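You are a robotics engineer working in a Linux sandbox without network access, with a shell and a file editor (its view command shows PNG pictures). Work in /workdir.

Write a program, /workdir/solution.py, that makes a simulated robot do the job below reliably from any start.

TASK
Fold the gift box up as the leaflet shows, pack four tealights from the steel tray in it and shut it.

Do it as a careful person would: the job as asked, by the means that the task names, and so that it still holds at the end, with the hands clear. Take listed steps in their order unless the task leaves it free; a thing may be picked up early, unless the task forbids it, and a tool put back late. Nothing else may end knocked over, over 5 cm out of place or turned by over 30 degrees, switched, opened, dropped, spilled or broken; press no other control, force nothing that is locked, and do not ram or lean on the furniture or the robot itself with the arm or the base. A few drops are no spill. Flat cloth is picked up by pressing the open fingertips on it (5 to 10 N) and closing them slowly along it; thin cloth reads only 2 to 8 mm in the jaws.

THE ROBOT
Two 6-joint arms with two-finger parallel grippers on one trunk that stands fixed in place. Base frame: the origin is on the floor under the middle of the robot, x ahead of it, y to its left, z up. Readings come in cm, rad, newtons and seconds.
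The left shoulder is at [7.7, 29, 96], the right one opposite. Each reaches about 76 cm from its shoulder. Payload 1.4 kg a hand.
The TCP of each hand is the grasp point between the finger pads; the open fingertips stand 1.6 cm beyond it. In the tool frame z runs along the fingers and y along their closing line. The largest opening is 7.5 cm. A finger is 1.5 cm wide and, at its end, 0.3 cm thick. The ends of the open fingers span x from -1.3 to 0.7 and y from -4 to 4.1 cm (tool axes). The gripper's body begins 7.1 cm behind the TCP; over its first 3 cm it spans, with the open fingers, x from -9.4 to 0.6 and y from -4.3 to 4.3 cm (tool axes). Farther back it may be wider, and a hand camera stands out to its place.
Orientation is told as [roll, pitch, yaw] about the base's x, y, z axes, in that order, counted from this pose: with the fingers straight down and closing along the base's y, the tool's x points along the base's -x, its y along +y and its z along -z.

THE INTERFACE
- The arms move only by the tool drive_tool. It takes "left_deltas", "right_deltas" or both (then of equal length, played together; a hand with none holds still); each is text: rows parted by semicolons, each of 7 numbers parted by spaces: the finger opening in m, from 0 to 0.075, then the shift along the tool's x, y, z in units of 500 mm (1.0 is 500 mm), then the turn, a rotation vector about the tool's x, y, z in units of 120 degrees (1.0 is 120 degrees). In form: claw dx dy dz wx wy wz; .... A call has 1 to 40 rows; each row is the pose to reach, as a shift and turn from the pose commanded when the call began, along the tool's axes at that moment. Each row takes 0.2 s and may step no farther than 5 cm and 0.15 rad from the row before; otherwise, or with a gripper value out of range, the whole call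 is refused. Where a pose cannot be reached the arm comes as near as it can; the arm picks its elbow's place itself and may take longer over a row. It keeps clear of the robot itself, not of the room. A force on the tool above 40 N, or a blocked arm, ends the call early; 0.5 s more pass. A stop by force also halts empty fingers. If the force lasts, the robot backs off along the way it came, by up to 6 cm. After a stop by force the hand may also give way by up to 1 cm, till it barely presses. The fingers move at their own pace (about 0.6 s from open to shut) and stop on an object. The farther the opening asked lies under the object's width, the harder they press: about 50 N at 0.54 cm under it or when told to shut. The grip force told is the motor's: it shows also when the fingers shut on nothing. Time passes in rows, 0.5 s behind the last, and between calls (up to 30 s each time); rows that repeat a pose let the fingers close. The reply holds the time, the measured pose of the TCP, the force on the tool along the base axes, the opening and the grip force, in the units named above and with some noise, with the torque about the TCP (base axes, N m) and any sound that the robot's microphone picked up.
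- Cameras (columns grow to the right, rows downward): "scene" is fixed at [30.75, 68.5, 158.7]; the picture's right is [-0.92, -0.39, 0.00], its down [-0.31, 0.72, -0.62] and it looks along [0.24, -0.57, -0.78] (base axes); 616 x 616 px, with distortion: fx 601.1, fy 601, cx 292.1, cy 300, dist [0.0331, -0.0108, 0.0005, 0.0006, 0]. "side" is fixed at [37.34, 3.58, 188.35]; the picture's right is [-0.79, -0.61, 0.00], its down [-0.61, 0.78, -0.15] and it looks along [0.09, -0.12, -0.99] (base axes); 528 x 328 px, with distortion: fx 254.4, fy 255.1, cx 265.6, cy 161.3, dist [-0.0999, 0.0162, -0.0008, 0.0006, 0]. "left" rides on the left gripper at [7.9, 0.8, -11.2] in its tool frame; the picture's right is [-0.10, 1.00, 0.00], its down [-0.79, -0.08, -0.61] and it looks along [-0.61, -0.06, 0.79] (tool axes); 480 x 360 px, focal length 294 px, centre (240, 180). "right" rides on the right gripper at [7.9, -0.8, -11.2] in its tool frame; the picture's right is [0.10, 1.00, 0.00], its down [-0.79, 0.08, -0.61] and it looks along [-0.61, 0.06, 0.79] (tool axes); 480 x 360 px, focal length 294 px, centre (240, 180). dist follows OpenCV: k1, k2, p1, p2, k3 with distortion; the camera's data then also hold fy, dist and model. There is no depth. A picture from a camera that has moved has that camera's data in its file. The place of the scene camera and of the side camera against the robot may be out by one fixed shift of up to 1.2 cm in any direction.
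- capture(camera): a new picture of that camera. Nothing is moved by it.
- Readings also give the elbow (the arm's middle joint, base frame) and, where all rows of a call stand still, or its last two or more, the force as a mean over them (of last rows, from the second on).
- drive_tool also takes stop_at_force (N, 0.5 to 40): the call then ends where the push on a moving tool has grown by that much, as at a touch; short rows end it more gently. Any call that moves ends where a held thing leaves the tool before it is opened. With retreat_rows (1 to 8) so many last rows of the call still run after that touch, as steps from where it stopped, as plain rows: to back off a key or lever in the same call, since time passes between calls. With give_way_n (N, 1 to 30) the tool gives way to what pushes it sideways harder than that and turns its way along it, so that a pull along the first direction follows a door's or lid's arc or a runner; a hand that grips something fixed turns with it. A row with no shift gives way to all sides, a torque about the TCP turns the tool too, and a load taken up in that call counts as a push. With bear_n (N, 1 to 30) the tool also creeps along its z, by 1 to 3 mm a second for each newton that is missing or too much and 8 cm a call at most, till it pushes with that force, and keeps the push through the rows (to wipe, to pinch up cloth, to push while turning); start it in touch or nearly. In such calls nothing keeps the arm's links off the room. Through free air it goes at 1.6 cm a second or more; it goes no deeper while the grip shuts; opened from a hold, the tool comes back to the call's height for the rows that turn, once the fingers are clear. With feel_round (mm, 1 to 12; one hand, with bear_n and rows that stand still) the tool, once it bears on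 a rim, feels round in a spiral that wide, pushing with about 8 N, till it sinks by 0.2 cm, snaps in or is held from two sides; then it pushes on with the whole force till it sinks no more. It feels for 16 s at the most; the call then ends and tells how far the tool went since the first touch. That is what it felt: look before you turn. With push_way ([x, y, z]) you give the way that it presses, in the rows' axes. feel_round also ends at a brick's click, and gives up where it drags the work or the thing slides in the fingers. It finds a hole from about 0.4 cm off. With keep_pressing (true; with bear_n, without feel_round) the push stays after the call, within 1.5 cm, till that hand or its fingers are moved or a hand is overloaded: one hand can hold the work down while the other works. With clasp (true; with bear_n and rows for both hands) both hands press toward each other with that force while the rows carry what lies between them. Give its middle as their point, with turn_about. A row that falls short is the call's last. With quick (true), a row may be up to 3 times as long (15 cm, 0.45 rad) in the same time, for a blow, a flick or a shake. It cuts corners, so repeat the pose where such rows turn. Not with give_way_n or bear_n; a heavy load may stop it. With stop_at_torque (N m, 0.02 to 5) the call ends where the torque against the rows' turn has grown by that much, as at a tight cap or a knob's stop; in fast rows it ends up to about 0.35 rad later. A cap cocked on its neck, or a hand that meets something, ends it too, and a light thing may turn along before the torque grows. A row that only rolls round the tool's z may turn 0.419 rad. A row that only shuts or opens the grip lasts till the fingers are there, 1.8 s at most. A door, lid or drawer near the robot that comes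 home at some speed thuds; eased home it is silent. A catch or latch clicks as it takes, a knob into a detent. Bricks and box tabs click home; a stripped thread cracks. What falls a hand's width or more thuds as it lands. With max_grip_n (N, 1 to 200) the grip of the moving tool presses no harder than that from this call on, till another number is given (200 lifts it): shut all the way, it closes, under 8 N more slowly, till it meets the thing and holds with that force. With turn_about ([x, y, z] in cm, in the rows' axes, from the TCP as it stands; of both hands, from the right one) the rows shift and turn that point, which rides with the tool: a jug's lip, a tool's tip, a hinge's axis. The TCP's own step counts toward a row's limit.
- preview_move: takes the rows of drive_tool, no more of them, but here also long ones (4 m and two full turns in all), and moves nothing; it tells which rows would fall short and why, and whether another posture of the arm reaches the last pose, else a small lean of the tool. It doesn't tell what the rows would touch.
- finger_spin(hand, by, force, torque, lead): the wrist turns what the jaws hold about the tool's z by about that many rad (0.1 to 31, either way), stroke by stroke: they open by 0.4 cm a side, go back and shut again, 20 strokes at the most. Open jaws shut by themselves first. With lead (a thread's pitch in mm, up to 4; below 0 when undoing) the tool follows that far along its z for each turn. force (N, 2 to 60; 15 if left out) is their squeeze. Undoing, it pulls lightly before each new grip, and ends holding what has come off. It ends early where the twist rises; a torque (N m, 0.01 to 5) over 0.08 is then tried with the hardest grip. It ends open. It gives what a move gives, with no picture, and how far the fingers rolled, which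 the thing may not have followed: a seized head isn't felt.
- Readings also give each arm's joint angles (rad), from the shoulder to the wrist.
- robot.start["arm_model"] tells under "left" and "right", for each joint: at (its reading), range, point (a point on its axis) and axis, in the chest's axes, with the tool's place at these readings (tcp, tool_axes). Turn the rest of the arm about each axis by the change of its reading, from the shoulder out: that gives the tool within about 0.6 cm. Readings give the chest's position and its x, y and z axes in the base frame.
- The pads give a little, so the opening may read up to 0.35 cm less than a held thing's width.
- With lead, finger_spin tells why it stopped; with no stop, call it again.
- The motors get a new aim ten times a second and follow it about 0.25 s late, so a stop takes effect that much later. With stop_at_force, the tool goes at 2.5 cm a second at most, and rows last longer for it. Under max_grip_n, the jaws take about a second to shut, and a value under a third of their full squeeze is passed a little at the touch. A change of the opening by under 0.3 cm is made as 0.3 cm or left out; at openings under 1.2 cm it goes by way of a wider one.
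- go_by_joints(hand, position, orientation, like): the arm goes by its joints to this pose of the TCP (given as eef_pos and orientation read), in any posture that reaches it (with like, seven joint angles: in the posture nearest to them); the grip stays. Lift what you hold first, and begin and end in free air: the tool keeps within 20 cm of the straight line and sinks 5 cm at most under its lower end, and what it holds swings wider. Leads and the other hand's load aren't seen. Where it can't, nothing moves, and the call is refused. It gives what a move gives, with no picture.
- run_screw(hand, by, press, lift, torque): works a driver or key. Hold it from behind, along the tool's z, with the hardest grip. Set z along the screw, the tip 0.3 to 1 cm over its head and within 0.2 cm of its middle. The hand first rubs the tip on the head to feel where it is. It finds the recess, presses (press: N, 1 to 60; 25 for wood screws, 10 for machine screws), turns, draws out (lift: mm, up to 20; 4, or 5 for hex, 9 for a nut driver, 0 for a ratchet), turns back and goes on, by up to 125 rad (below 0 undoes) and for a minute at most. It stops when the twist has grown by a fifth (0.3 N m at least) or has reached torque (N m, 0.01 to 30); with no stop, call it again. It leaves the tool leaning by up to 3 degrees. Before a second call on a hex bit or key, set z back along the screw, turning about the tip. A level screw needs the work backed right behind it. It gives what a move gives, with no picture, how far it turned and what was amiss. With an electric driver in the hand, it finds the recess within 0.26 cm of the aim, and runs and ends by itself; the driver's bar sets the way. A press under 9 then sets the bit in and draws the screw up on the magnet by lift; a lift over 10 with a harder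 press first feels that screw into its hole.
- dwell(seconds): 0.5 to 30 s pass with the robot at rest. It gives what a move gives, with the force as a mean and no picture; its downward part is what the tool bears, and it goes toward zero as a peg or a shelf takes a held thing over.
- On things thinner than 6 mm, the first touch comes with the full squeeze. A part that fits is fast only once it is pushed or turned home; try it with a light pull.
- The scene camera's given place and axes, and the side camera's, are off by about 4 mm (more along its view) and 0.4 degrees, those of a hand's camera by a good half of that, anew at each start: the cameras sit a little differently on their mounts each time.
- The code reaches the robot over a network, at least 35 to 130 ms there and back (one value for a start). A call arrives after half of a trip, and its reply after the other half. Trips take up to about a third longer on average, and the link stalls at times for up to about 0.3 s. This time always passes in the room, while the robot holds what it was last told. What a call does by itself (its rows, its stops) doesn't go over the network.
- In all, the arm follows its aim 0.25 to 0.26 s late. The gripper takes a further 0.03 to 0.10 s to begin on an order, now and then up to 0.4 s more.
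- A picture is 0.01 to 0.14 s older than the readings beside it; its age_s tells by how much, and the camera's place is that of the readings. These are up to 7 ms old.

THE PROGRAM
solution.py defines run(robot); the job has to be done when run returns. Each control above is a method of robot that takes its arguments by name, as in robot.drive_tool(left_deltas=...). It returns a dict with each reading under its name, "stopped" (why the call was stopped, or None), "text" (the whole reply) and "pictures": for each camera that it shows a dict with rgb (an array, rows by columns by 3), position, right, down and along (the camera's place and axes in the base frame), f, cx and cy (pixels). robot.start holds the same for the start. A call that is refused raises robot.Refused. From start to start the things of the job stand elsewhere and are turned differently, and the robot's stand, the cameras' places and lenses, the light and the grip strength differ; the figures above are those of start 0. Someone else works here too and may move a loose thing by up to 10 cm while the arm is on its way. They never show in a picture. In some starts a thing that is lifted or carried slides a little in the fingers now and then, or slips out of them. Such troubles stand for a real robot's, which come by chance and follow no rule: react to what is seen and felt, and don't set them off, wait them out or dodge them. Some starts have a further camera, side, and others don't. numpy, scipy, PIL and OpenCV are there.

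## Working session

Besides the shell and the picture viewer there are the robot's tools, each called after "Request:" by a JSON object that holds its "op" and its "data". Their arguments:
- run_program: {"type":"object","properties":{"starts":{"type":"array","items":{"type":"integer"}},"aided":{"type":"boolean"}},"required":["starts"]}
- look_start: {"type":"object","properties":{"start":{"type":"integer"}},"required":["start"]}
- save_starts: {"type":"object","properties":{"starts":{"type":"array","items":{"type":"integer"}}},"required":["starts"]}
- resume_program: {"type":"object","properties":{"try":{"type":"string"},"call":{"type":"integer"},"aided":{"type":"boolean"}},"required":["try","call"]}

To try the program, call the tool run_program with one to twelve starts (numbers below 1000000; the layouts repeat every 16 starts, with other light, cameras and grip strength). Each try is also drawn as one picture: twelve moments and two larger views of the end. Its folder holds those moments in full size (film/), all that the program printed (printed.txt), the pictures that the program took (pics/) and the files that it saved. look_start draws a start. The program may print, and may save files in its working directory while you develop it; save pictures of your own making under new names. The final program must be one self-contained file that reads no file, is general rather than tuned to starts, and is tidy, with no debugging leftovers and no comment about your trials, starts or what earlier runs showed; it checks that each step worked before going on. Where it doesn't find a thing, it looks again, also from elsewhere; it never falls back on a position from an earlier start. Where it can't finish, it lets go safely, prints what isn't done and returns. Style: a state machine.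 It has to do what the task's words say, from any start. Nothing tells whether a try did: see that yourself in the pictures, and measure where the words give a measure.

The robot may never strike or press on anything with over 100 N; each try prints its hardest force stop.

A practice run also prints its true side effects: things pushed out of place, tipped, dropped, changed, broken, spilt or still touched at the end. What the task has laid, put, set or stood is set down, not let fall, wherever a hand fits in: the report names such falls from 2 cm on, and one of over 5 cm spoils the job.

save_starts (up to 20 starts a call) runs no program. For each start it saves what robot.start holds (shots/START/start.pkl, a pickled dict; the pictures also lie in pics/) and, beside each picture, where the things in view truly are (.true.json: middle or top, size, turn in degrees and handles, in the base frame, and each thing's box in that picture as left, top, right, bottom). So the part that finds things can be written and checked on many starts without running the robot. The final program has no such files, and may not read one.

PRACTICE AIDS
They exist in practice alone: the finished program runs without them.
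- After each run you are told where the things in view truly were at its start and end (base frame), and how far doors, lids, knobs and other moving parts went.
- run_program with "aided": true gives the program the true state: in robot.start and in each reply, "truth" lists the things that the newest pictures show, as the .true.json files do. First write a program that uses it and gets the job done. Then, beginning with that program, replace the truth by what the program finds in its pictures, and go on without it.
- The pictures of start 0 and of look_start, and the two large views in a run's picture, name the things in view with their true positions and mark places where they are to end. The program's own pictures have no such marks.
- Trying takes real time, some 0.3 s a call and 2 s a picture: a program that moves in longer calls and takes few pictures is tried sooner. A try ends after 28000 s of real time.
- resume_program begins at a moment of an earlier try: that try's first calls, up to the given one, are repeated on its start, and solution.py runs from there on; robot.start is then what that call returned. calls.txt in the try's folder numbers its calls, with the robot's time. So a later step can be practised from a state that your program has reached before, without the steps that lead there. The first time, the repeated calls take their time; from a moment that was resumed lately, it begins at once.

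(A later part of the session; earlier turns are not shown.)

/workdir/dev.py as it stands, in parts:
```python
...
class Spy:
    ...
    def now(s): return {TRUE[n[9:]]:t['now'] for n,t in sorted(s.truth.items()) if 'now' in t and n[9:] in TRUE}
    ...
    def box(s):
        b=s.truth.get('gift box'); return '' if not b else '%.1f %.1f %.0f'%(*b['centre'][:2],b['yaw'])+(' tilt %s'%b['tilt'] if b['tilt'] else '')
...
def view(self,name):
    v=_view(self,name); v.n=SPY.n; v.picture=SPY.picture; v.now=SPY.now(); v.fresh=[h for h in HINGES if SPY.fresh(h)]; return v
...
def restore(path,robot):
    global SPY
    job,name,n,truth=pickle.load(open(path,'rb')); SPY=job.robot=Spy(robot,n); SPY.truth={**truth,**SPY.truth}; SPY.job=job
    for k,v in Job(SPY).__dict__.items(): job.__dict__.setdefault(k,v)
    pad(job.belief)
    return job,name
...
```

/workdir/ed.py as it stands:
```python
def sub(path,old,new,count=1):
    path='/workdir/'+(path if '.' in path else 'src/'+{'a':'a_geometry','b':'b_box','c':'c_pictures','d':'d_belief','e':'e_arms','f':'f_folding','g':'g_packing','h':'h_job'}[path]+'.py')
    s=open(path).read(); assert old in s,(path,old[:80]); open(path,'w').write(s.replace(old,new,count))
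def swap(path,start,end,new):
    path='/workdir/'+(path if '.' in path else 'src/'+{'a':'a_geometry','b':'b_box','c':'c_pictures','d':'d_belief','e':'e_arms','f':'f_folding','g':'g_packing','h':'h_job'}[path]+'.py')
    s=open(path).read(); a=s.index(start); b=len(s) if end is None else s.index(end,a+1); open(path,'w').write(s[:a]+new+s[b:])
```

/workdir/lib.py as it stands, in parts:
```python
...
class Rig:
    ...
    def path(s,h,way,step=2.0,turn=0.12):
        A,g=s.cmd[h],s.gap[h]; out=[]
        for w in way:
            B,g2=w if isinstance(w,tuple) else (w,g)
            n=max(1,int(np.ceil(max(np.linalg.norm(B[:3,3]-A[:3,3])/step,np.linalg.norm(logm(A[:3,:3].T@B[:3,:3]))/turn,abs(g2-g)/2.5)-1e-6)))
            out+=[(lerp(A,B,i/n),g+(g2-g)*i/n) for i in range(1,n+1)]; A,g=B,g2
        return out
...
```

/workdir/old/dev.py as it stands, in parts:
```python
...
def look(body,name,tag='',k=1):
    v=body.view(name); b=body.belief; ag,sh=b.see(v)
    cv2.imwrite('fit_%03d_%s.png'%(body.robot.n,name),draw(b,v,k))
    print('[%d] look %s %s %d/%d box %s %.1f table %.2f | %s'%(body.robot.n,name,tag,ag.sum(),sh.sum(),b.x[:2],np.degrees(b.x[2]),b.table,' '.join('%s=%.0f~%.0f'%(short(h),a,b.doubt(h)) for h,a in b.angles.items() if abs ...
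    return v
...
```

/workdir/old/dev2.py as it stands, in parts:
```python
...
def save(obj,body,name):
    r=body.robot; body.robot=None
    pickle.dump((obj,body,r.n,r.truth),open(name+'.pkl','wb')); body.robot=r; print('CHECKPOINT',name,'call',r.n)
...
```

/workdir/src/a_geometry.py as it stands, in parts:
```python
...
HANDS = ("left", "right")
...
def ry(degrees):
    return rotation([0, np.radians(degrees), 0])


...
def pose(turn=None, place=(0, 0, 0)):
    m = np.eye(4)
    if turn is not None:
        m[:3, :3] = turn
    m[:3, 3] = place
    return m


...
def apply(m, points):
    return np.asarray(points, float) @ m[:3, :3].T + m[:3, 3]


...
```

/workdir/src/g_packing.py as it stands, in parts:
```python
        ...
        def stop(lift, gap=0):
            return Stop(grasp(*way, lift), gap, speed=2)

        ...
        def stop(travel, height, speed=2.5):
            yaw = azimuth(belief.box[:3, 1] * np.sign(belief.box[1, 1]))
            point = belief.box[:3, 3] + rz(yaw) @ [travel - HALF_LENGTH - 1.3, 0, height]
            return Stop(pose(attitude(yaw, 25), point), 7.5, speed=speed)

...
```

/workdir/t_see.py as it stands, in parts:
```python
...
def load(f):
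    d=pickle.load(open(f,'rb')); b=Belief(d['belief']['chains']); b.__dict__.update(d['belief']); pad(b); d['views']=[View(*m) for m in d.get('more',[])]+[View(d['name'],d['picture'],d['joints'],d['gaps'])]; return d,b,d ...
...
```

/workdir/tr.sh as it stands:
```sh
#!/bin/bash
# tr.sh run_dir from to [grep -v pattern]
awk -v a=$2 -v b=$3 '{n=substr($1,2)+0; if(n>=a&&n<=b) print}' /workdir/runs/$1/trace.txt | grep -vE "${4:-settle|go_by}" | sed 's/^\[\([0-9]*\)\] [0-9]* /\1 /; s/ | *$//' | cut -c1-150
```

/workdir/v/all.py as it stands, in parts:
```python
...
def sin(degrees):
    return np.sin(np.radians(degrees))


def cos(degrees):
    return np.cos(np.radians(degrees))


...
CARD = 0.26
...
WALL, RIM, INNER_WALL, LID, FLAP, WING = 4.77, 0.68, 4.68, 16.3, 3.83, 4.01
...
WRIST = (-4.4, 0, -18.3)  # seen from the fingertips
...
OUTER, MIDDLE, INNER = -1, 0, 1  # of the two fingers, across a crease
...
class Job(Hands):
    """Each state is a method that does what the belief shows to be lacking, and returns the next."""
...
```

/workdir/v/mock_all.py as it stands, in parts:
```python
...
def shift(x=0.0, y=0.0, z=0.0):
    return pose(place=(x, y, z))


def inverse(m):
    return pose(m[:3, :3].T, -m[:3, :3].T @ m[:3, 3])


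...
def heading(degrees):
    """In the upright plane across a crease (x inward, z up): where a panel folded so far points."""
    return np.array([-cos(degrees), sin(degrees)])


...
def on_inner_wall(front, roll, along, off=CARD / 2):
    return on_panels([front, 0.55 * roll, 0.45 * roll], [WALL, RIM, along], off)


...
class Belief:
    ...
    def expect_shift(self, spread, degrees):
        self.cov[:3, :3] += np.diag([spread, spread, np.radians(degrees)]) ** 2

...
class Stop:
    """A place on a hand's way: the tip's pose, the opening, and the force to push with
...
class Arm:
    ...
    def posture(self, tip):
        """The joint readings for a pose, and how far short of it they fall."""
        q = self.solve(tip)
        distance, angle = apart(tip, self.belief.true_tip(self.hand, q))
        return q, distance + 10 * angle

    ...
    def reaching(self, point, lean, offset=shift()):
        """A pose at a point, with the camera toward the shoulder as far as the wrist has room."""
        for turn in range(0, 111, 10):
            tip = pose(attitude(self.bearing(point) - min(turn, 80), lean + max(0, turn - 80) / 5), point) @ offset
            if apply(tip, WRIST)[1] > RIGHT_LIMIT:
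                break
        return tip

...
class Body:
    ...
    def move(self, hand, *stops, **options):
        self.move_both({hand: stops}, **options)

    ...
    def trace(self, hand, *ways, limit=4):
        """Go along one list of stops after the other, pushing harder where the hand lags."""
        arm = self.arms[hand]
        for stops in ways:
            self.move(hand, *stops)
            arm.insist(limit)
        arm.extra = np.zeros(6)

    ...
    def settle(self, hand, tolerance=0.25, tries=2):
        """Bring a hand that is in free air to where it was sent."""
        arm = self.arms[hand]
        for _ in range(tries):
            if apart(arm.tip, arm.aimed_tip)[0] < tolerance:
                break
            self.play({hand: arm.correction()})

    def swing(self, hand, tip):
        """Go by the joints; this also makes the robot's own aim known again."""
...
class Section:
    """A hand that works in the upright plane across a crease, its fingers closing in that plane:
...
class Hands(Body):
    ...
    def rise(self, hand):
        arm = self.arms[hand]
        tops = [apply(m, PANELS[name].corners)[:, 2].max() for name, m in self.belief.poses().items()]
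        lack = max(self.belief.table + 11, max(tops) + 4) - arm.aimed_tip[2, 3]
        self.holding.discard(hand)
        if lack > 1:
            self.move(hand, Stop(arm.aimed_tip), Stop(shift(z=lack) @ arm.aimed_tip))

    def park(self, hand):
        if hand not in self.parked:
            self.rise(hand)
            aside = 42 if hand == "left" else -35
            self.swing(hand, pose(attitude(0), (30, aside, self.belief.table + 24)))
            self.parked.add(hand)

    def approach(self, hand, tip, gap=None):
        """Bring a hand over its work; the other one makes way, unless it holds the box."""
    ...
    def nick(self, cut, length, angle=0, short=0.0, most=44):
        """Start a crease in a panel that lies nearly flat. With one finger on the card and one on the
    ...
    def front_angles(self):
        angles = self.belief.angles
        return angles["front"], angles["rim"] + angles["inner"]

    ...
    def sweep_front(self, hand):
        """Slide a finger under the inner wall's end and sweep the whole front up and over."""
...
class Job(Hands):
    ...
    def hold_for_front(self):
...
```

```bash
cd /workdir && ls runs/086_start13; grep -ci "heard" runs/08[3-6]_start*/log.txt | grep -v ":0"; grep -h "heard" runs/*/log.txt | cut -c1-140 | head; ./tr.sh 085_start2 280 306; ./tr.sh 086_start13 262 275; python - <<'E'
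import json,glob
for f in glob.glob('/workdir/shots/0/pics/*scene*.true.json'):
    for t in json.load(open(f))['things']:
        if 'box' in t['name']: print({k:v for k,v in t.items() if k not in('box',)})
E
```

```text
all.py
calls.txt
cp
film
film.png
log.txt
looks
pics
printed.txt
solution.py
trace.txt
runs/084_start9/log.txt:1
runs/085_start2/log.txt:1
   [238] fold_up/scoop !! ['heard: thud']
   [304] fold_back_ears/hold_front !! ['heard: click, click']
280 roll_front_wall/tuck_front r -0.2,-6.9,3.4 err -0.2,0.3,0.5 g3.6 N1 F7 | fr=91 in=14 fe-=93 s-=90 s+=90 rim=98
281 roll_front_wall/tuck_front r -0.1,-6.9,2.6 err -0.1,0.4,0.6 g3.3 N1 F9 | in=32
282 roll_front_wall/tuck_front r 0.1,-7.0,1.0 err 0.1,0.3,-0.0 g3.3 N1 F7 | in=49 fe-=91
283 roll_front_wall/tuck_front r 0.3,-7.0,0.1 err 0.3,0.3,-0.3 g3.3 N1 F4 | in=52 fe+=91
284 roll_front_wall/tuck_front r 0.4,-7.1,0.1 err 0.4,0.2,-0.2 g3.3 N1 F7 | fe-=90
285 roll_front_wall/tuck_front r 0.3,-7.2,0.3 err 0.3,0.4,-0.0 g2.7 N26 F5 | in=60 fe+=90
286 roll_front_wall/tuck_front r 0.5,-7.5,0.3 err 0.5,0.3,-0.0 g2.0 N20 F4 | fr=89 in=83 s-=89 s+=89 rim=83
287 roll_front_wall/tuck_front r 0.4,-8.1,0.3 err 0.4,0.0,-0.1 g1.2 N0 F0 | fr=90 in=102 rim=77 | 36.3 -5.4 -4
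288 roll_front_wall/tuck_front r 0.3,-8.1,0.3 err 0.4,0.1,-0.0 g1.2 N0 F4
289 roll_front_wall/tuck_front r 0.5,-8.3,0.4 err 0.5,0.5,0.0 g0.8 N55 F3 | rim=79
290 roll_front_wall/tuck_front r 0.2,-8.1,0.4 err 0.2,0.2,0.0 g0.8 N55 F7
291 roll_front_wall/tuck_front r 0.2,-8.1,0.4 err 0.2,0.2,0.0 g0.8 N56 F6
292 roll_front_wall/tuck_front r 0.4,-8.1,11.1 err 0.4,0.2,0.1 g3.0 N0 F2 | in=100
294 tuck_front/look r -0.2,-15.8,12.1 err -0.2,-0.1,0.1 g0.0 N39 F4
296 park/rise l 0.1,5.3,19.2 err 2.9,-1.1,8.2 g0.0 N39 F3
299 hold_front/approach r 0.1,-8.3,10.1 err 0.1,0.1,0.1 g4.0 N0 F4
301 fold_back_ears/hold_front r -0.5,-8.4,1.5 err -0.5,-0.1,-0.0 g4.0 N0 F1
304 fold_back_ears/hold_front r 0.1,-8.2,1.4 err 0.1,0.1,-0.1 g0.9 N15 F2 | rim=80
306 fold_ear/approach l 8.8,12.7,11.5 err 0.1,-0.0,0.3 g4.0 N0 F7
263 park/rise l -0.1,4.8,20.1 err 2.8,-1.1,9.1 g0.0 N41 F4
266 hold_front/approach r -0.1,-8.2,10.2 err -0.1,0.1,0.2 g4.0 N0 F6
268 fold_back_ears/hold_front r -0.5,-8.5,1.7 err -0.5,-0.1,0.2 g4.0 N0 F2
270 fold_back_ears/hold_front r 0.1,-8.4,1.5 err 0.1,-0.0,0.0 g0.9 N23 F5 | in=107 rim=73 | 38.4 -4.3 -1
273 fold_ear/approach l 8.1,13.1,11.5 err 0.1,-0.1,0.3 g4.0 N0 F7
275 fold_back_ears/fold_ear l 7.9,13.0,1.4 err -0.1,-0.1,0.2 g4.0 N0 F2
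{'name': 'gift box', 'centre': [52.7, 27.2, 74.1], 'size': [16.3, 17.3, 0.3], 'yaw': -170.0, 'tilt': 0, 'foot_top_z': [74.0, 74.3]}
{'name': 'gift box inside', 'top': [52.7, 27.1, 74.3], 'size': [13.6, 13.6], 'yaw': -170.0}
{'name': 'gift box right back ear', 'centre': [44.3, 14.5, 74.1], 'handles': [[45.1, 12.6, 74.1]], 'moves': 'turns', 'axis': [-0.98, -0.18, 0.0], 'pivot': [43.8, 17.1, 74.1], 'now': 0.0, 'shut_open': [90.0, 0.0]}
{'name': 'gift box right lid wing', 'centre': [47.3, 3.9, 74.1], 'handles': [[46.2, 2.6, 74.1]], 'moves': 'turns', 'axis': [-0.18, 0.98, 0.0], 'pivot': [49.1, 4.6, 74.1], 'now': 0.0, 'shut_open': [90.0, 0.0]}
{'name': 'gift box right side', 'centre': [42.3, 25.3, 74.1], 'moves': 'turns', 'axis': [-0.18, 0.98, 0.0], 'pivot': [44.7, 25.8, 74.1], 'now': 0.0, 'shut_open': [90.0, 0.0]}
{'name': 'gift box back wall', 'centre': [54.7, 16.4, 74.1], 'moves': 'turns', 'axis': [-0.98, -0.18, 0.0], 'pivot': [54.3, 18.7, 74.1], 'now': -0.0, 'shut_open': [90.0, 0.0]}
{'name': 'gift box lid', 'centre': [56.6, 6.0, 74.1], 'moves': 'turns', 'axis': [-0.98, -0.18, 0.0], 'pivot': [55.2, 14.0, 74.1], 'now': 0.0, 'shut_open': [90.0, 0.0]}
{'name': 'gift box right front ear', 'centre': [40.3, 36.4, 74.1], 'handles': [[40.3, 38.7, 74.1]], 'moves': 'turns', 'axis': [0.98, 0.18, 0.0], 'pivot': [40.8, 33.5, 74.1], 'now': -0.0, 'shut_open': [90.0, 0.0]}
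{'name': 'gift box lid flap', 'centre': [58.5, -3.9, 74.1], 'handles': [[58.7, -5.2, 74.1]], 'moves': 'turns', 'axis': [-0.98, -0.18, 0.0], 'pivot': [58.1, -2.0, 74.1], 'now': 0.0, 'shut_open': [90.0, 0.0]}
{'name': 'gift box front wall', 'centre': [50.7, 38.1, 74.1], 'moves': 'turns', 'axis': [0.98, 0.18, 0.0], 'pivot': [51.1, 35.8, 74.1], 'now': -0.0, 'shut_open': [90.0, 0.0]}
{'name': 'gift box left back ear', 'centre': [65.1, 18.3, 74.1], 'handles': [[64.5, 16.1, 74.1]], 'moves': 'turns', 'axis': [-0.98, -0.18, 0.0], 'pivot': [64.7, 21.0, 74.1], 'now': 0.0, 'shut_open': [90.0, 0.0]}
```

```bash
cd /workdir && grep -l "^grip " runs/*/log.txt; for d in $(grep -l "^grip " runs/*/log.txt | head -2); do tail -32 $(dirname $d)/trace.txt | sed 's/^\[\([0-9]*\)\] [0-9]* /\1 /' | cut -c1-120; done; ls runs | tail -30 | tr '\n' ' '
```

```text
runs/083_start2/log.txt
246  r 0.4,-7.8,0.7 err 0.4,0.3,0.3 g1.1 N7 F1 | in=122 rim=55 | 37.8 -3.2 0
247  r 0.4,-7.9,0.7 err 0.4,0.3,0.3 g1.1 N5 F4 | rim=56
248  r 0.4,-7.9,0.6 err 0.4,0.8,0.3 g0.8 N42 F7 | s-=88 s+=88 rim=58
249  r 0.1,-8.1,0.6 err 0.1,0.3,0.0 g1.1 N4 F2 | rim=55 | 37.7 -3.3 0
250  r -0.3,-8.5,2.4 err -0.3,-0.2,-0.9 g1.2 N6 F5 | bk=2 in=120 | 37.2 -3.8 -1 tilt 5
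251 settle r -0.3,-8.5,3.2 err -0.3,-0.2,-0.1 g1.2 N8 F8 |  | 37.2 -4.0 -1 tilt 7
252 settle r -0.2,-8.4,3.2 err -0.2,-0.1,-0.1 g1.2 N8 F5 | 
253 grip r -0.2,-8.4,3.2 err -0.2,-0.1,-0.1 g1.2 N8 F1 | 
254  r -0.4,-8.5,0.6 err -0.4,-0.2,-1.9 g0.9 N8 F3 | bk=-0 rim=58 | 37.1 -3.7 0
255  r -0.4,-8.7,0.0 err -0.4,-0.3,-1.0 g0.9 N9 F18 | in=120 rim=60
256  r -0.4,-8.7,0.2 err -0.4,-0.4,0.2 g1.3 N2 F4 | in=118 rim=56 | 37.2 -4.2 0
257  r -0.4,-8.5,2.5 err -0.4,-0.2,-0.8 g1.3 N3 F5 | bk=2 in=119 | 37.2 -4.1 0 tilt 6
258 settle r -0.3,-8.5,3.2 err -0.3,-0.2,-0.1 g1.3 N4 F7 |  | 37.2 -4.2 -1 tilt 8
259 settle r -0.2,-8.5,3.2 err -0.2,-0.2,-0.1 g1.3 N5 F6 | 
260 grip r -0.0,-8.6,3.2 err -0.0,-0.3,-0.1 g1.3 N13 F6 |  | 37.3 -4.3 -1 tilt 8
261  r -0.8,-8.9,0.4 err -0.8,-0.6,-2.1 g0.9 N12 F1 | bk=0 in=120 rim=59 | 36.9 -4.2 0
262  r -0.7,-9.0,0.1 err -0.7,-0.7,-0.9 g0.9 N12 F18 | in=119 rim=60
263  r -0.6,-8.8,0.2 err -0.6,-0.5,0.1 g1.2 N0 F4 | in=118 rim=58 | 36.9 -4.3 0
264  r -0.4,-8.7,2.2 err -0.4,-0.4,-1.1 g1.4 N10 F7 | bk=1 in=119 rim=55 | 37.1 -4.3 0 tilt 4
265 settle r -0.2,-9.0,2.8 err -0.2,-0.7,-0.5 g1.5 N19 F8 | rim=53 | 37.2 -4.6 0 tilt 5
266 settle r -0.1,-9.0,2.9 err -0.1,-0.6,-0.4 g1.5 N19 F9 | 
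267 grip r -0.1,-8.9,2.9 err -0.1,-0.6,-0.4 g1.5 N18 F8 | 
268  r -0.5,-9.1,0.5 err -0.5,-0.8,-2.0 g1.0 N10 F1 | bk=-2 in=120 rim=59 | 37.1 -4.4 0 tilt 2
269  r -0.6,-9.2,0.0 err -0.6,-0.9,-1.0 g1.0 N10 F19 | in=119 rim=60 | 37.0 -4.4 0 tilt 2
270  r -0.1,-8.5,0.2 err -0.1,-0.1,0.2 g1.4 N1 F3 | bk=-0 in=118 rim=54 | 37.4 -4.0 0
271  r -0.0,-8.2,2.8 err -0.0,0.2,-0.5 g1.3 N2 F4 | bk=2 in=120 | 37.5 -3.6 0 tilt 7
272 settle r -0.1,-8.2,2.9 err -0.1,0.1,-0.4 g1.2 N2 F5 |  | 37.4 -3.7 -1 tilt 7
273 settle r -0.2,-8.3,3.1 err -0.2,-0.0,-0.2 g1.2 N1 F5 |  | 37.3 -3.8 -1 tilt 8
274 grip r -0.2,-8.6,3.1 err -0.2,-0.3,-0.2 g0.9 N23 F3 | in=121 rim=58
275  r -0.3,-7.7,0.8 err -0.3,0.6,-1.7 g0.9 N25 F5 | in=120 rim=60 | 37.1 -2.9 0 tilt 2
276  r -0.3,-7.6,0.1 err -0.3,0.7,-0.9 g1.0 N27 F19 | bk=0 | 37.2 -2.9 0
277  r 0.5,-8.2,11.3 err 0.5,0.1,0.3 g2.9 N0 F2 | fr=52 in=71 fe-=86 s-=87 fe+=82 rim=33 | 37.7 -5.1 1
081_start0 081_start11 081_start13 081_start14 081_start2 081_start3 081_start5 081_start8 082_start0 082_start13 082_start5 082_start8 083_start2 084_start0 084_start11 084_start13 084_start2 084_start3 084_start5 084_start7 084_start9 085_start2 086_start0 086_start1 086_start11 086_start13 086_start3 086_start5 086_start7 086_start9 
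```

```bash
cd /workdir && cat src/a_geometry.py | sed -n 1,174p | grep -A12 "^def attitude\|^TIP\|def guess" | head -60; cat > t_feas.py <<'E'
import dev,pickle
from dev import *
class R:
    Refused=Exception
    start=pickle.load(open('shots/3/start.pkl','rb'))
job=Job(R)
for lid_right in (1,0):
  for X in (38,41.5):
    job.belief.x[:4]=X,6 if lid_right else -4.5,np.pi*lid_right,74
    fh=HANDS[1-lid_right]; arm=job.arms[fh]; cut=Section(arm,'front'); s=np.sign(job.belief.box[0,0])
    out=[]
    for phi in (15,20,25,30,35,-20,-35):
        cut.along=-5.5*s
        tip=cut.stop((0.33,1.2)).tip@pose(ry(phi))
        q,short=arm.posture(tip); out.append('%d: %.1f w%.0f'%(phi,short,apply(tip,WRIST)[0]))
    print(fh,X,cut.stop((0.33,1.2)).tip[:3,3].round(1),out)
E
python t_feas.py
```

```text
def attitude(yaw, lean=0.0, toward=0.0):
    """Tool axes. The fingers' sloping sides face `yaw` and the camera sits opposite;
    the fingers point `lean` off the vertical, toward `yaw` + `toward`."""
    return rz(yaw + toward) @ ry(-lean) @ rz(-toward) @ FINGERS_DOWN


# ---------------------------------------------------------------- arm kinematics

JOINTS = [0, 1, 3, 4, 5, 6]
TIP = shift(z=1.6)  # the fingertips, seen from the TCP


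class Chain:
    """Kinematics of one arm, up to the point between its fingertips."""

    def __init__(self, model, chest):
        self.zero = np.array(model["at"])[JOINTS]
        self.limits = np.array(model["range"])[JOINTS]
        self.points = apply(chest, np.array(model["point"])[JOINTS])
        axes = np.array(model["axis"])[JOINTS] @ chest[:3, :3].T
        self.axes = axes / np.linalg.norm(axes, axis=1)[:, None]
        tool = Rotation.from_matrix(np.array(model["tool_axes"]).T).as_matrix()
--
    def guess(self, goal):
        offset = goal[:3, 3] - self.points[0]
        bearing = np.arctan2(offset[1], offset[0])
        fin = np.arctan2(-goal[1, 0], -goal[0, 0])
        roll = np.radians(wrap(np.degrees(fin - bearing)))
        return np.array([bearing, 0.7, 1.5, 0.9, 1.57, np.clip(roll, -2, 2)]) * [
            np.sign(self.axes[0][2]), 1, 1, 1, 1, -np.sign(self.axes[0][2])]

    def solve(self, goal, q, low, high):
        """Joint angles for a tip pose; at a joint's limit the place counts before the attitude."""
        weight = np.array([1, 1, 1, 4, 4, 4.0])
        q = np.clip(q, low, high)
        for _ in range(40):
left 38 [32.5 14.3 75.2] ['15: 0.0 w41', '20: 0.0 w43', '25: 0.0 w44', '30: 0.0 w45', '35: 0.0 w47', '-20: 0.0 w30', '-35: 0.0 w26']
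left 41.5 [36.  14.3 75.2] ['15: 0.0 w45', '20: 0.0 w46', '25: 0.0 w48', '30: 0.0 w49', '35: 0.7 w50', '-20: 0.0 w34', '-35: 0.0 w29']
right 38 [ 32.5 -12.8  75.2] ['15: 0.0 w41', '20: 0.0 w43', '25: 0.0 w44', '30: 0.0 w45', '35: 0.0 w47', '-20: 0.0 w30', '-35: 0.0 w26']
right 41.5 [ 36.  -12.8  75.2] ['15: 0.0 w45', '20: 0.0 w46', '25: 0.0 w48', '30: 0.0 w49', '35: 0.8 w50', '-20: 0.0 w34', '-35: 0.0 w29']
```

```bash
cd /workdir && cat > ex6.py <<'E'
from dev import *
import dev
def tuck(job,hand,finish):
    self=job; cut=Section(self.arms[hand],"front",-5.3*np.sign(job.belief.box[0,0])); arm=cut.arm
    self.approach(hand,cut.stop((-5,14)).tip,5); self.look(hand); start=self.front_angles()
    def astride(front, roll, off=0.2, push=2.0):
        lean = np.interp(roll, (55, 80, 97, 113, 130), (50, 40, 30, 20, 12))
        point, outward = on_inner_wall(front, roll, 3.6, off), heading(front - 90)
        gap = ((point - [0, CARD / 2]) @ outward - CARD / 2) / (outward @ [cos(lean), sin(lean)])
        gap = np.clip(gap, 4.5 if roll < 95 else 3.3, 7.5)
        return cut.stop(point, lean, INNER, gap, push * heading(min(front + roll + 100, 265)), 1 if push else 2)
    def at_foot(z, gap, force, lean=0, x=-0.1): return cut.stop((x, z), lean, OUTER, gap, force, 1)
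    self.move(hand, astride(*start, 3, 0), astride(*start, 1, 0)); self.settle(hand)
    self.trace(hand, *[[astride(*pair)] for pair in self.ROLL_WAY if pair[1] > min(start[1] + 5, 110)],
               *[[at_foot(z, 3.3, (0, -2), 5, -0.3)] for z in (1.8, 0.9, 0.3, 0.2)], limit=6.5)
    for gap in (2.4, 1.8, 1.2, 0): self.move(hand, *[at_foot(0.35, gap, (1, -1))] * 2)
    finish(job,cut)
    self.move(hand, cut.stop((0.4, 1.5), gap=3, speed=1.5), cut.stop((0.4, 11), gap=3),max_grip_n=200)
def heeled(cut,phi,z,press=0,gap=0,speed=1):
    tip=cut.stop((0.33,z)).tip@shift(-1.3)@pose(ry(phi))@shift(1.3)
    s=Stop(tip,gap,speed=speed); F=np.array([0,0,-press]); s.force=np.r_[F,np.cross(tip[:3,:3]@[-8.3,0,-9.8],F)]
    return s
def heel(job,cut):
    H=cut.arm.hand; arm=cut.arm
    def W(tag):
        m=inverse(cut.frame)@arm.tip
        print(tag,job.robot.n,'phi %.1f'%np.degrees(np.arcsin(abs(m[2,0]))),'corner',apply(m,(-1.3,0,0)),'rail',apply(m,(-8.3,0,-9.8)),'g%.2f N%.0f'%(arm.opening,arm.squeeze),{k:round(v) for k,v in job.robot.now().items() if k in('front','rim','inner')})
    job.move(H,*[heeled(cut,0,0.6)]*3,max_grip_n=8); W('light')
    for phi in (15,21,25,28,31):
        job.move(H,heeled(cut,phi,1.0)); W(phi)
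    for press in (6,12,18,24):
        job.move(H,heeled(cut,31,1.0,press)); W('p%d'%press)
    job.move(H,*[heeled(cut,31,1.0,24)]*5,max_grip_n=40); W('hard')
    job.move(H,heeled(cut,31,1.0),heeled(cut,20,1.2)); W('back')
E
cat > solution.py <<'E'
import sys; sys.path.insert(0,'/workdir')
from ex6 import *
def run(robot):
    if dev.START==3:
        job,name=restore('/workdir/runs/086_start3/cp/252_roll_front_wall.pkl',robot)
    else:
        job,name=restore('/workdir/runs/086_start11/cp/219_raise_front_wall.pkl',robot)
        H=job.front_hand; job.holding.clear()
        cut=Section(job.arms[H],'inner',aside=1.5)
        for i in range(4):
            job.approach(H,cut.stop((-1,11)).tip,7.5); job.look(H)
            job.belief.guesses=[{'inner':14},{'inner':0}]; job.belief.expect_shift(0.8,2)
            job.nick(cut,INNER_WALL,0); job.look(H,cut.stop((-6,8.5)))
            n=job.robot.now()
            if n['inner']+n['rim']>6: break
        job.hold_for_front(); job.sweep_front(H)
    try: tuck(job,job.front_hand,heel)
    finally: print({k:round(v) for k,v in job.robot.now().items()})
E
```

```text
(no output)
```

Request:
{"op": "resume_program", "data": {"try": "runs/086_start3", "call": 252, "aided": true}}

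```text
start 3: the program crashed; ended at 410 s after 29 calls; force stops 0; side effects: gift tray was pushed out of place; gift is still touched; gift front is still touched; gift inner is still touched; gift roll is still touched; picture: runs/087_start3/film.png
truly, at the start (base frame, cm): gift box middle [32.5, 29.7, 74.1], turned 166.0 degrees; tealight middle [37.1, -18.6, 75.4], turned 175.0 degrees; gift box inside top [32.5, 29.6, 74.3], turned 166.0 degrees; tealight middle [33.2, -26.7, 75.4], turned -145.0 degrees; tealight middle [40.6, -30.2, 75.4], turned -165.0 degrees; tealight middle [44.5, -22.1, 75.4], turned 155.0 degrees; steel tray middle [38.8, -24.4, 74.6], turned -25.0 degrees; gift box lid middle [27.3, 8.7, 74.1], turned to -0.0 degrees (shut 90.0, open 0.0); gift box left lid wing middle [36.5, 6.1, 74.1], turned to 0.0 degrees (shut 90.0, open 0.0); gift box back wall middle [29.9, 19.0, 74.1], turned to -0.0 degrees (shut 90.0, open 0.0); gift box left back ear middle [40.1, 16.5, 74.1], turned to 0.0 degrees (shut 90.0, open 0.0); gift box lid flap middle [24.9, -1.0, 74.1], turned to 0.0 degrees (shut 90.0, open 0.0); gift box right lid wing middle [18.0, 10.7, 74.1], turned to 0.0 degrees (shut 90.0, open 0.0); gift box right back ear middle [19.6, 21.6, 74.1], turned to 0.0 degrees (shut 90.0, open 0.0); gift box left side middle [42.8, 27.2, 74.1], turned to -0.0 degrees (shut 90.0, open 0.0); gift box right side middle [22.3, 32.3, 74.1], turned to -0.0 degrees (shut 90.0, open 0.0)
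truly, at the end (base frame, cm): gift box middle [39.8, 8.1, 75.3], turned 180.0 degrees; tealight middle [34.9, -35.7, 75.4], turned -160.0 degrees; gift box inside top [39.8, 7.9, 75.4], turned 180.0 degrees; tealight middle [34.9, -44.8, 75.4], turned -120.0 degrees; tealight middle [43.1, -44.7, 75.4], turned -140.0 degrees; tealight middle [43.1, -35.6, 75.4], turned -180.0 degrees; gift box right front ear middle [34.9, 16.4, 78.5], turned to 90.0 degrees (shut 90.0, open 0.0); gift box front wall middle [40.2, 16.7, 77.7], turned to 90.5 degrees (shut 90.0, open 0.0); gift box inner wall middle [40.2, 16.1, 78.0], turned to 118.2 degrees (shut 90.0, open 0.0); gift box wall top middle [40.6, 16.4, 80.2], turned to 61.3 degrees (shut 90.0, open 0.0); gift box back wall middle [39.7, -3.0, 75.4], turned to 2.4 degrees (shut 90.0, open 0.0); gift box right back ear middle [31.7, -2.9, 78.8], turned to -4.0 degrees (shut 90.0, open 0.0); gift box right side middle [32.0, 8.1, 78.8], turned to 88.0 degrees (shut 90.0, open 0.0); gift box left front ear middle [45.5, 16.4, 77.0], turned to 90.0 degrees (shut 90.0, open 0.0); gift box left back ear middle [48.3, -3.0, 76.5], turned to -0.9 degrees (shut 90.0, open 0.0); gift box left side middle [48.3, 8.0, 76.5], turned to 88.0 degrees (shut 90.0, open 0.0)
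truly, parts that move: gift box lid turns from 90 (shut) to 0 (open) degrees: -0 at the start, -0 to -0 on the way, -0 at the end; gift box left lid wing turns from 90 (shut) to 0 (open) degrees: 0 at the start, 0 to 0 on the way, 0 at the end; gift box back wall turns from 90 (shut) to 0 (open) degrees: -0 at the start, -0.4 to 2.4 on the way, 2.4 at the end; gift box left back ear turns from 90 (shut) to 0 (open) degrees: 0 at the start, -7.6 to 0 on the way, -0.9 at the end; gift box lid flap turns from 90 (shut) to 0 (open) degrees: 0 at the start, 0 to 0 on the way, 0 at the end; gift box right lid wing turns from 90 (shut) to 0 (open) degrees: 0 at the start, 0 to 0 on the way, 0 at the end; gift box right back ear turns from 90 (shut) to 0 (open) degrees: 0 at the start, -18.6 to 0.7 on the way, -4 at the end; gift box left side turns from 90 (shut) to 0 (open) degrees: -0 at the start, -0 to 139.7 on the way, 88 at the end
Traceback (most recent call last):
  File "solution.py", line 17, in run
    try: tuck(job,job.front_hand,heel)
         ~~~~^^^^^^^^^^^^^^^^^^^^^^^^^
  File "/workdir/ex6.py", line 17, in tuck
    finish(job,cut)
    ~~~~~~^^^^^^^^^
  File "/workdir/ex6.py", line 32, in heel
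    job.move(H,heeled(cut,31,1.0,press)); W('p%d'%press)
    ~~~~~~~~^^^^^^^^^^^^^^^^^^^^^^^^^^^^
  File "/workdir/runs/087_start3/all.py", line 1049, in move
    self.move_both({hand: stops}, **options)
    ~~~~~~~~~~~~~~^^^^^^^^^^^^^^^^^^^^^^^^^^
  File "/workdir/runs/087_start3/all.py", line 1052, in move_both
    self.play({hand: self.arms[hand].commands(self.arms[hand].steps(stops))
    ~~~~~~~~~^^^^^^^^^^^^^^^^^^^^^^^^^^^^^^^^^^^^^^^^^^^^^^^^^^^^^^^^^^^^^^
  File "/workdir/runs/087_start3/all.py", line 1039, in play
    raise Stopped(stop or "out of reach")
dev.Stopped: stopped in row 2 (left hand): the arm was blocked; the commanded pose is now the measured one
```

```bash
cd /workdir; d=$(ls -d runs/087*); cat $d/log.txt | cut -c1-170; grep tuck -A30 $d/trace.txt | head -0; sed 's/^\[\([0-9]*\)\] [0-9]* /\1 /' $d/trace.txt | cut -c1-120 | sed -n 4,24p
```

```text
[255] look le 121/127 x1 box -0.1 0.1 1 z0.1 | fr=52~1(52) rim=24~6(29) in=21~5(14) s+=84~1(83) fe+=83~1(83) be+=-4~6(-4) s-=86~2(81) fe-=83~1(83?)
   [264]  !! ['stopped in row 2 (left hand): the held thing left the tool']
   [270]  !! ['stopped in row 2 (left hand): the held thing left the tool']
   [272]  !! ['stopped in row 2 (left hand): the held thing left the tool']
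light 275 phi 0.0 corner [0.51 1.2  0.52] rail [ 0.43  8.19 10.32] g0.93 N8 {'front': 90, 'inner': 120, 'rim': 59}
15 276 phi 13.8 corner [0.32 1.7  0.78] rail [ 0.45 10.84  8.63] g0.93 N9 {'front': 90, 'inner': 120, 'rim': 60}
21 277 phi 19.1 corner [0.24 1.81 0.58] rail [ 0.49 11.64  7.54] g0.93 N8 {'front': 90, 'inner': 119, 'rim': 60}
25 278 phi 21.8 corner [-0.01  2.39  0.92] rail [ 0.47 12.52  7.41] g0.93 N8 {'front': 90, 'inner': 119, 'rim': 60}
28 279 phi 24.2 corner [-0.13  2.56  1.35] rail [ 0.47 12.94  7.43] g0.93 N9 {'front': 90, 'inner': 119, 'rim': 61}
31 280 phi 26.6 corner [-0.22  2.81  1.8 ] rail [ 0.5  13.44  7.42] g0.93 N9 {'front': 90, 'inner': 119, 'rim': 61}
   [281]  !! ['stopped in row 2 (left hand): the arm was blocked']
{'back': 2, 'front': 90, 'inner': 118, 'back ear-': -1, 'front ear-': 90, 'wing-': 0, 'side-': 88, 'lid': 0, 'flap': 0, 'back ear+': -4, 'front ear+': 90, 'wing+': 0, 'si
257 settle l 5.0,-13.8,6.5 err -0.3,-0.0,-0.1 g4.4 N0 F2 | 
258 settle l 5.5,-13.7,6.5 err 0.2,0.0,0.0 g4.4 N0 F2 | 
259  l 5.6,-8.8,6.2 err 0.3,-0.2,-0.3 g4.4 N0 F4 | fr=82 fe-=88 fe+=88 s+=82 rim=32
260  l 5.3,-7.8,5.7 err 0.0,0.0,0.1 g4.7 N0 F2 | fr=88 in=18 fe-=92 fe+=91 rim=39
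261  l 5.3,-7.2,5.1 err 0.0,0.1,0.5 g4.7 N1 F4 | fr=92 in=28 fe-=98 fe+=100 rim=45
262  l 5.4,-7.0,4.4 err 0.1,0.1,0.7 g4.1 N0 F9 | in=44 s-=83 fe+=98 rim=49
263  l 5.3,-7.1,3.1 err -0.0,0.1,0.2 g3.7 N1 F6 | fr=87 in=82 fe-=89 s-=84 fe+=89 s+=84 rim=45
264  l 5.2,-7.1,2.4 err -0.1,0.3,0.5 g3.3 N2 F2 | fr=90 in=94 fe-=91 s-=85 fe+=91
265  l 5.3,-7.1,2.0 err 0.0,0.2,0.1 g3.3 N2 F8 | in=95 s+=86 rim=47
266  l 5.1,-7.0,1.0 err -0.2,0.3,-0.0 g3.3 N2 F7 | fr=89 in=101 fe-=90 fe+=90 rim=50
267  l 5.1,-7.0,0.1 err -0.2,0.3,-0.3 g3.3 N2 F7 | in=102 s-=86
268  l 5.1,-7.0,0.1 err -0.2,0.3,-0.2 g3.3 N2 F7 | 
269  l 5.0,-7.2,0.8 err -0.3,0.3,0.4 g2.7 N25 F9 | bk=2 in=108 s+=87 | 38.8 7.6 -177 tilt 2
270  l 5.1,-7.6,0.6 err -0.3,0.2,0.3 g1.8 N4 F2 | bk=1 fr=90 in=116 s-=87 rim=52 | 38.9 7.6 -176 tilt 1
271  l 5.1,-7.6,0.6 err -0.3,0.2,0.3 g1.8 N4 F1 | s+=88
272  l 4.9,-7.9,0.6 err -0.4,0.3,0.3 g1.1 N6 F3 | in=121 rim=55 | 38.9 7.4 -176 tilt 1
273  l 4.9,-7.8,0.6 err -0.4,0.3,0.3 g1.1 N5 F2 | rim=57
274  l 5.1,-8.1,0.4 err -0.2,0.7,0.1 g0.9 N54 F3 | bk=0 rim=58 | 38.8 7.5 -176
275  l 5.4,-8.1,0.5 err 0.1,0.2,-0.1 g0.9 N8 F1 | in=120 rim=59 | 38.7 7.6 -176
276  l 4.9,-8.3,1.1 err -0.4,-0.0,-0.2 g0.9 N9 F5 | bk=2 | 39.1 7.6 -177 tilt 2
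277  l 4.7,-8.4,1.0 err -0.5,-0.1,-0.5 g0.9 N8 F6 |  | 39.2 7.7 -178 tilt 1
```

```bash
cd /workdir && d=runs/087_start3; sed 's/^\[\([0-9]*\)\] [0-9]* /\1 /' $d/trace.txt | cut -c1-130 | tail -5; ls $d/film; python - <<'E'
from PIL import Image
im=Image.open('/workdir/runs/087_start3/film.png'); print(im.size)
w,h=im.size; im.crop((0,h-int(h*0.45),w,h)).save('/workdir/v/a.png')
E
```

```text
277  l 4.7,-8.4,1.0 err -0.5,-0.1,-0.5 g0.9 N8 F6 |  | 39.2 7.7 -178 tilt 1
278  l 4.1,-8.7,1.4 err -1.1,-0.4,-0.1 g0.9 N8 F9 | in=119 rim=60 | 39.6 7.9 -179 tilt 4
279  l 3.9,-8.8,1.9 err -1.2,-0.5,0.3 g0.9 N9 F10 |  | 39.7 8.0 -180 tilt 6
280  l 3.6,-8.9,2.4 err -1.5,-0.6,0.7 g0.9 N9 F11 |  | 39.8 8.1 180 tilt 8
281  l 3.5,-8.9,2.5 err -1.6,-0.6,0.8 g0.9 N8 F4 | 
00_0s.png
01_24s.png
02_44s.png
03_71s.png
04_95s.png
05_122s.png
06_149s.png
07_190s.png
08_238s.png
09_295s.png
10_350s.png
11_410s.png
(1280, 1000)
```

View /workdir/v/a.png

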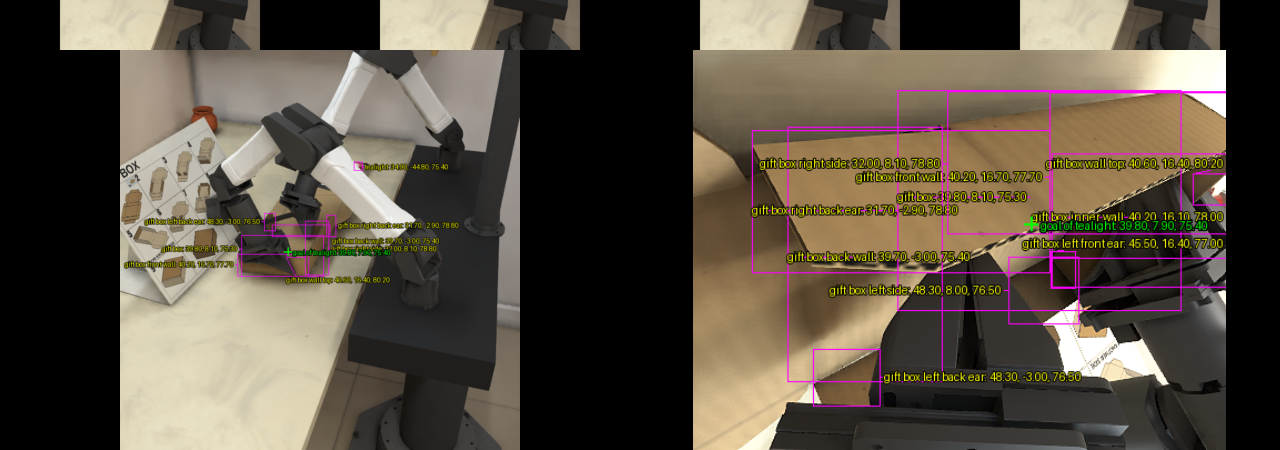

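```bash
cd /workdir && python - <<'E'
from ed import *
sub('ex6.py','-5.3*np.sign','-6.0*np.sign')
swap('ex6.py',"    job.move(H,*[heeled(cut,0,0.6)]",None,'''    job.move(H,*[heeled(cut,0,0.6)]*3,max_grip_n=8); W('light')
    job.park(job.lid_hand)
    for phi in (15,19,22):
        job.move(H,heeled(cut,phi,0.9)); W(phi)
    for press in (6,12,18,24):
        job.move(H,heeled(cut,22,0.9,press)); W('p%d'%press)
    job.move(H,*[heeled(cut,22,0.9,24)]*5,max_grip_n=40); W('hard')
    job.move(H,heeled(cut,22,0.9),heeled(cut,12,1.0)); W('back')
''')
E
```

```text
(no output)
```

Request:
{"op": "resume_program", "data": {"try": "runs/086_start3", "call": 252, "aided": true}}

```text
start 3: the program crashed; ended at 416 s after 29 calls; force stops 0; side effects: gift tray was pushed out of place; gift is still touched; gift front is still touched; gift inner is still touched; gift roll is still touched; picture: runs/088_start3/film.png
truly, at the start (base frame, cm): gift box middle [32.5, 29.7, 74.1], turned 166.0 degrees; tealight middle [37.1, -18.6, 75.4], turned 175.0 degrees; gift box inside top [32.5, 29.6, 74.3], turned 166.0 degrees; tealight middle [33.2, -26.7, 75.4], turned -145.0 degrees; tealight middle [40.6, -30.2, 75.4], turned -165.0 degrees; tealight middle [44.5, -22.1, 75.4], turned 155.0 degrees; steel tray middle [38.8, -24.4, 74.6], turned -25.0 degrees; gift box lid middle [27.3, 8.7, 74.1], turned to -0.0 degrees (shut 90.0, open 0.0); gift box left lid wing middle [36.5, 6.1, 74.1], turned to 0.0 degrees (shut 90.0, open 0.0); gift box back wall middle [29.9, 19.0, 74.1], turned to -0.0 degrees (shut 90.0, open 0.0); gift box left back ear middle [40.1, 16.5, 74.1], turned to 0.0 degrees (shut 90.0, open 0.0); gift box lid flap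 middle [24.9, -1.0, 74.1], turned to 0.0 degrees (shut 90.0, open 0.0); gift box right lid wing middle [18.0, 10.7, 74.1], turned to 0.0 degrees (shut 90.0, open 0.0); gift box right back ear middle [19.6, 21.6, 74.1], turned to 0.0 degrees (shut 90.0, open 0.0); gift box left side middle [42.8, 27.2, 74.1], turned to -0.0 degrees (shut 90.0, open 0.0); gift box right side middle [22.3, 32.3, 74.1], turned to -0.0 degrees (shut 90.0, open 0.0)
truly, at the end (base frame, cm): gift box middle [39.9, 7.3, 74.5], turned -177.0 degrees; tealight middle [34.9, -35.7, 75.4], turned -160.0 degrees; gift box inside top [39.9, 7.1, 74.6], turned -177.0 degrees; tealight middle [34.9, -44.8, 75.4], turned -120.0 degrees; tealight middle [43.1, -44.7, 75.4], turned -140.0 degrees; tealight middle [43.1, -35.6, 75.4], turned -180.0 degrees; gift box right front ear middle [34.2, 15.3, 77.1], turned to 90.0 degrees (shut 90.0, open 0.0); gift box front wall middle [39.5, 15.9, 76.8], turned to 90.5 degrees (shut 90.0, open 0.0); gift box inner wall middle [39.5, 15.3, 77.2], turned to 118.1 degrees (shut 90.0, open 0.0); gift box wall top middle [39.6, 15.6, 79.4], turned to 61.4 degrees (shut 90.0, open 0.0); gift box right side middle [31.7, 6.9, 77.2], turned to 88.0 degrees (shut 90.0, open 0.0); gift box left front ear middle [44.8, 15.9, 76.7], turned to 90.0 degrees (shut 90.0, open 0.0); gift box left side middle [48.2, 7.8, 76.6], turned to 88.0 degrees (shut 90.0, open 0.0); gift box right back ear middle [32.2, -4.1, 77.2], turned to -4.0 degrees (shut 90.0, open 0.0); gift box back wall middle [40.5, -3.8, 74.5], turned to -0.2 degrees (shut 90.0, open 0.0); gift box left back ear middle [48.8, -3.2, 76.6], turned to -0.9 degrees (shut 90.0, open 0.0)
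truly, parts that move: gift box lid turns from 90 (shut) to 0 (open) degrees: -0 at the start, -0 to -0 on the way, -0 at the end; gift box left lid wing turns from 90 (shut) to 0 (open) degrees: 0 at the start, 0 to 0 on the way, 0 at the end; gift box back wall turns from 90 (shut) to 0 (open) degrees: -0 at the start, -0.2 to 0.3 on the way, -0.2 at the end; gift box left back ear turns from 90 (shut) to 0 (open) degrees: 0 at the start, -0.9 to 0 on the way, -0.9 at the end; gift box lid flap turns from 90 (shut) to 0 (open) degrees: 0 at the start, 0 to 0 on the way, 0 at the end; gift box right lid wing turns from 90 (shut) to 0 (open) degrees: 0 at the start, 0 to 0 on the way, 0 at the end; gift box right back ear turns from 90 (shut) to 0 (open) degrees: 0 at the start, -4 to 0 on the way, -4 at the end; gift box left side turns from 90 (shut) to 0 (open) degrees: -0 at the start, -0 to 88 on the way, 88 at the end
Traceback (most recent call last):
  File "solution.py", line 17, in run
    try: tuck(job,job.front_hand,heel)
         ~~~~^^^^^^^^^^^^^^^^^^^^^^^^^
  File "/workdir/ex6.py", line 17, in tuck
    finish(job,cut)
    ~~~~~~^^^^^^^^^
  File "/workdir/ex6.py", line 33, in heel
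    job.move(H,heeled(cut,22,0.9,press)); W('p%d'%press)
    ~~~~~~~~^^^^^^^^^^^^^^^^^^^^^^^^^^^^
  File "/workdir/runs/088_start3/all.py", line 1049, in move
    self.move_both({hand: stops}, **options)
    ~~~~~~~~~~~~~~^^^^^^^^^^^^^^^^^^^^^^^^^^
  File "/workdir/runs/088_start3/all.py", line 1052, in move_both
    self.play({hand: self.arms[hand].commands(self.arms[hand].steps(stops))
    ~~~~~~~~~^^^^^^^^^^^^^^^^^^^^^^^^^^^^^^^^^^^^^^^^^^^^^^^^^^^^^^^^^^^^^^
  File "/workdir/runs/088_start3/all.py", line 1039, in play
    raise Stopped(stop or "out of reach")
dev.Stopped: stopped in row 2 (left hand): the arm was blocked; the commanded pose is now the measured one
```

```bash
cd /workdir; d=$(ls -d runs/088*); cat $d/log.txt | cut -c1-170; sed 's/^\[\([0-9]*\)\] [0-9]* /\1 /' $d/trace.txt | cut -c1-120 | tail -14
```

```text
[255] look le 125/121 x1 box -0.1 0.0 0 z0.1 | fr=52~1(52) rim=24~6(29) in=21~5(14) s+=84~1(83) fe+=83~1(83) be+=-4~6(-4) s-=85~2(81) fe-=84~2(83?)
   [268]  !! ['stopped in row 2 (left hand): the held thing left the tool']
light 272 phi 0.6 corner [0.35 1.42 0.44] rail [ 0.38  8.32 10.32] g0.85 N37 {'front': 91, 'inner': 121, 'rim': 58}
15 275 phi 10.9 corner [1.04 3.   1.36] rail [ 0.88 11.72  9.66] g0.89 N38 {'front': 90, 'inner': 120, 'rim': 59}
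19 276 phi 15.2 corner [0.96 2.86 1.3 ] rail [ 0.87 12.19  8.91] g0.89 N38 {'front': 90, 'inner': 120, 'rim': 59}
22 277 phi 18.1 corner [0.97 2.85 1.34] rail [ 0.88 12.55  8.48] g0.89 N38 {'front': 90, 'inner': 120, 'rim': 60}
p6 278 phi 20.0 corner [0.7  2.11 0.55] rail [ 0.66 12.04  7.36] g0.93 N7 {'front': 90, 'inner': 119, 'rim': 60}
p12 279 phi 20.0 corner [0.76 2.08 0.52] rail [ 0.73 12.01  7.32] g0.93 N6 {'front': 90, 'inner': 119, 'rim': 60}
p18 280 phi 20.2 corner [0.76 2.   0.43] rail [ 0.72 11.95  7.21] g0.93 N7 {'front': 90, 'inner': 119, 'rim': 61}
   [281]  !! ['stopped in row 2 (left hand): the arm was blocked']
{'back': 0, 'front': 90, 'inner': 118, 'back ear-': -1, 'front ear-': 90, 'wing-': 0, 'side-': 88, 'lid': 0, 'flap': 0, 'back ear+': -4, 'front ear+': 90, 'wing+': 0, 'si
268  l 5.7,-8.0,0.3 err -0.3,-0.1,-0.0 g1.9 N1 F2 | fr=90 in=117
269  l 5.7,-7.9,0.4 err -0.3,-0.0,0.0 g1.8 N1 F4 | in=118
270  l 5.7,-8.2,0.4 err -0.3,-0.0,0.1 g1.1 N6 F4 | in=121 rim=56
271  l 5.7,-8.3,0.4 err -0.3,0.4,0.1 g0.8 N37 F4 | rim=58 | 38.8 7.6 -177
272  l 5.9,-8.3,0.4 err -0.1,0.0,-0.2 g0.8 N37 F2 |  | 38.8 7.7 -177
273 park/rise r 0.6,6.3,21.8 err -2.5,0.2,8.6 g0.0 N41 F3 | 
274 park/swing go_by r 9.6,41.4,22.9 err 6.5,35.4,9.7 g0.0 N42 F2 | s+=88 | 38.7 7.7 -177
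275  l 4.3,-7.6,1.6 err -1.7,0.7,0.4 g0.9 N38 F6 | in=120 s-=88 rim=59 | 40.6 7.1 -176 tilt 5
276  l 4.4,-7.7,1.6 err -1.5,0.6,0.3 g0.9 N38 F5 | 
277  l 4.4,-7.7,1.7 err -1.5,0.6,0.4 g0.9 N38 F6 |  | 40.5 7.1 -177 tilt 5
278  l 5.1,-8.0,1.0 err -0.8,0.4,-0.4 g0.9 N7 F7 | in=119 rim=60 | 39.9 7.3 -177 tilt 2
279  l 5.1,-7.9,1.0 err -0.8,0.4,-0.4 g0.9 N6 F11 | 
280  l 5.2,-7.9,0.9 err -0.7,0.4,-0.5 g0.9 N7 F16 | 
281  l 5.1,-7.9,1.0 err -0.8,0.5,-0.4 g0.9 N7 F4 | in=118 rim=61
```

```bash
cd /workdir && python - <<'E'
from ed import *
swap('ex6.py',"    job.move(H,*[heeled(cut,0,0.6)]",None,'''    O=job.lid_hand; job.rise(O)
    p=apply(job.belief.box,(0,-8,4)); 
    job.swing(O,job.arms[O].reaching(p+(-4,-21,7),40))
    def pic(tag):
        v=job.view(O); cv2.imwrite('my_%s.png'%tag,v.rgb[:,:,::-1]); r=job.robot.last; print('  F',r[H+'_force'],'M',r[H+'_moment'],'qerr',np.degrees(arm.joints-arm.aim),'q',np.degrees(arm.joints))
    job.move(H,*[heeled(cut,0,0.6,gap=1.2)]*4,max_grip_n=200); W('light'); pic('0')
    for phi in (8,15,19,22):
        job.move(H,heeled(cut,phi,0.9,gap=1.2)); job.settle(H); W(phi)
    pic('1')
    for press in (6,12,18):
        job.move(H,heeled(cut,22,0.9,press,gap=1.2)); W('p%d'%press); pic('p%d'%press)
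    job.move(H,heeled(cut,22,0.9),heeled(cut,12,1.0)); W('back')
''')
E
```

```text
(no output)
```

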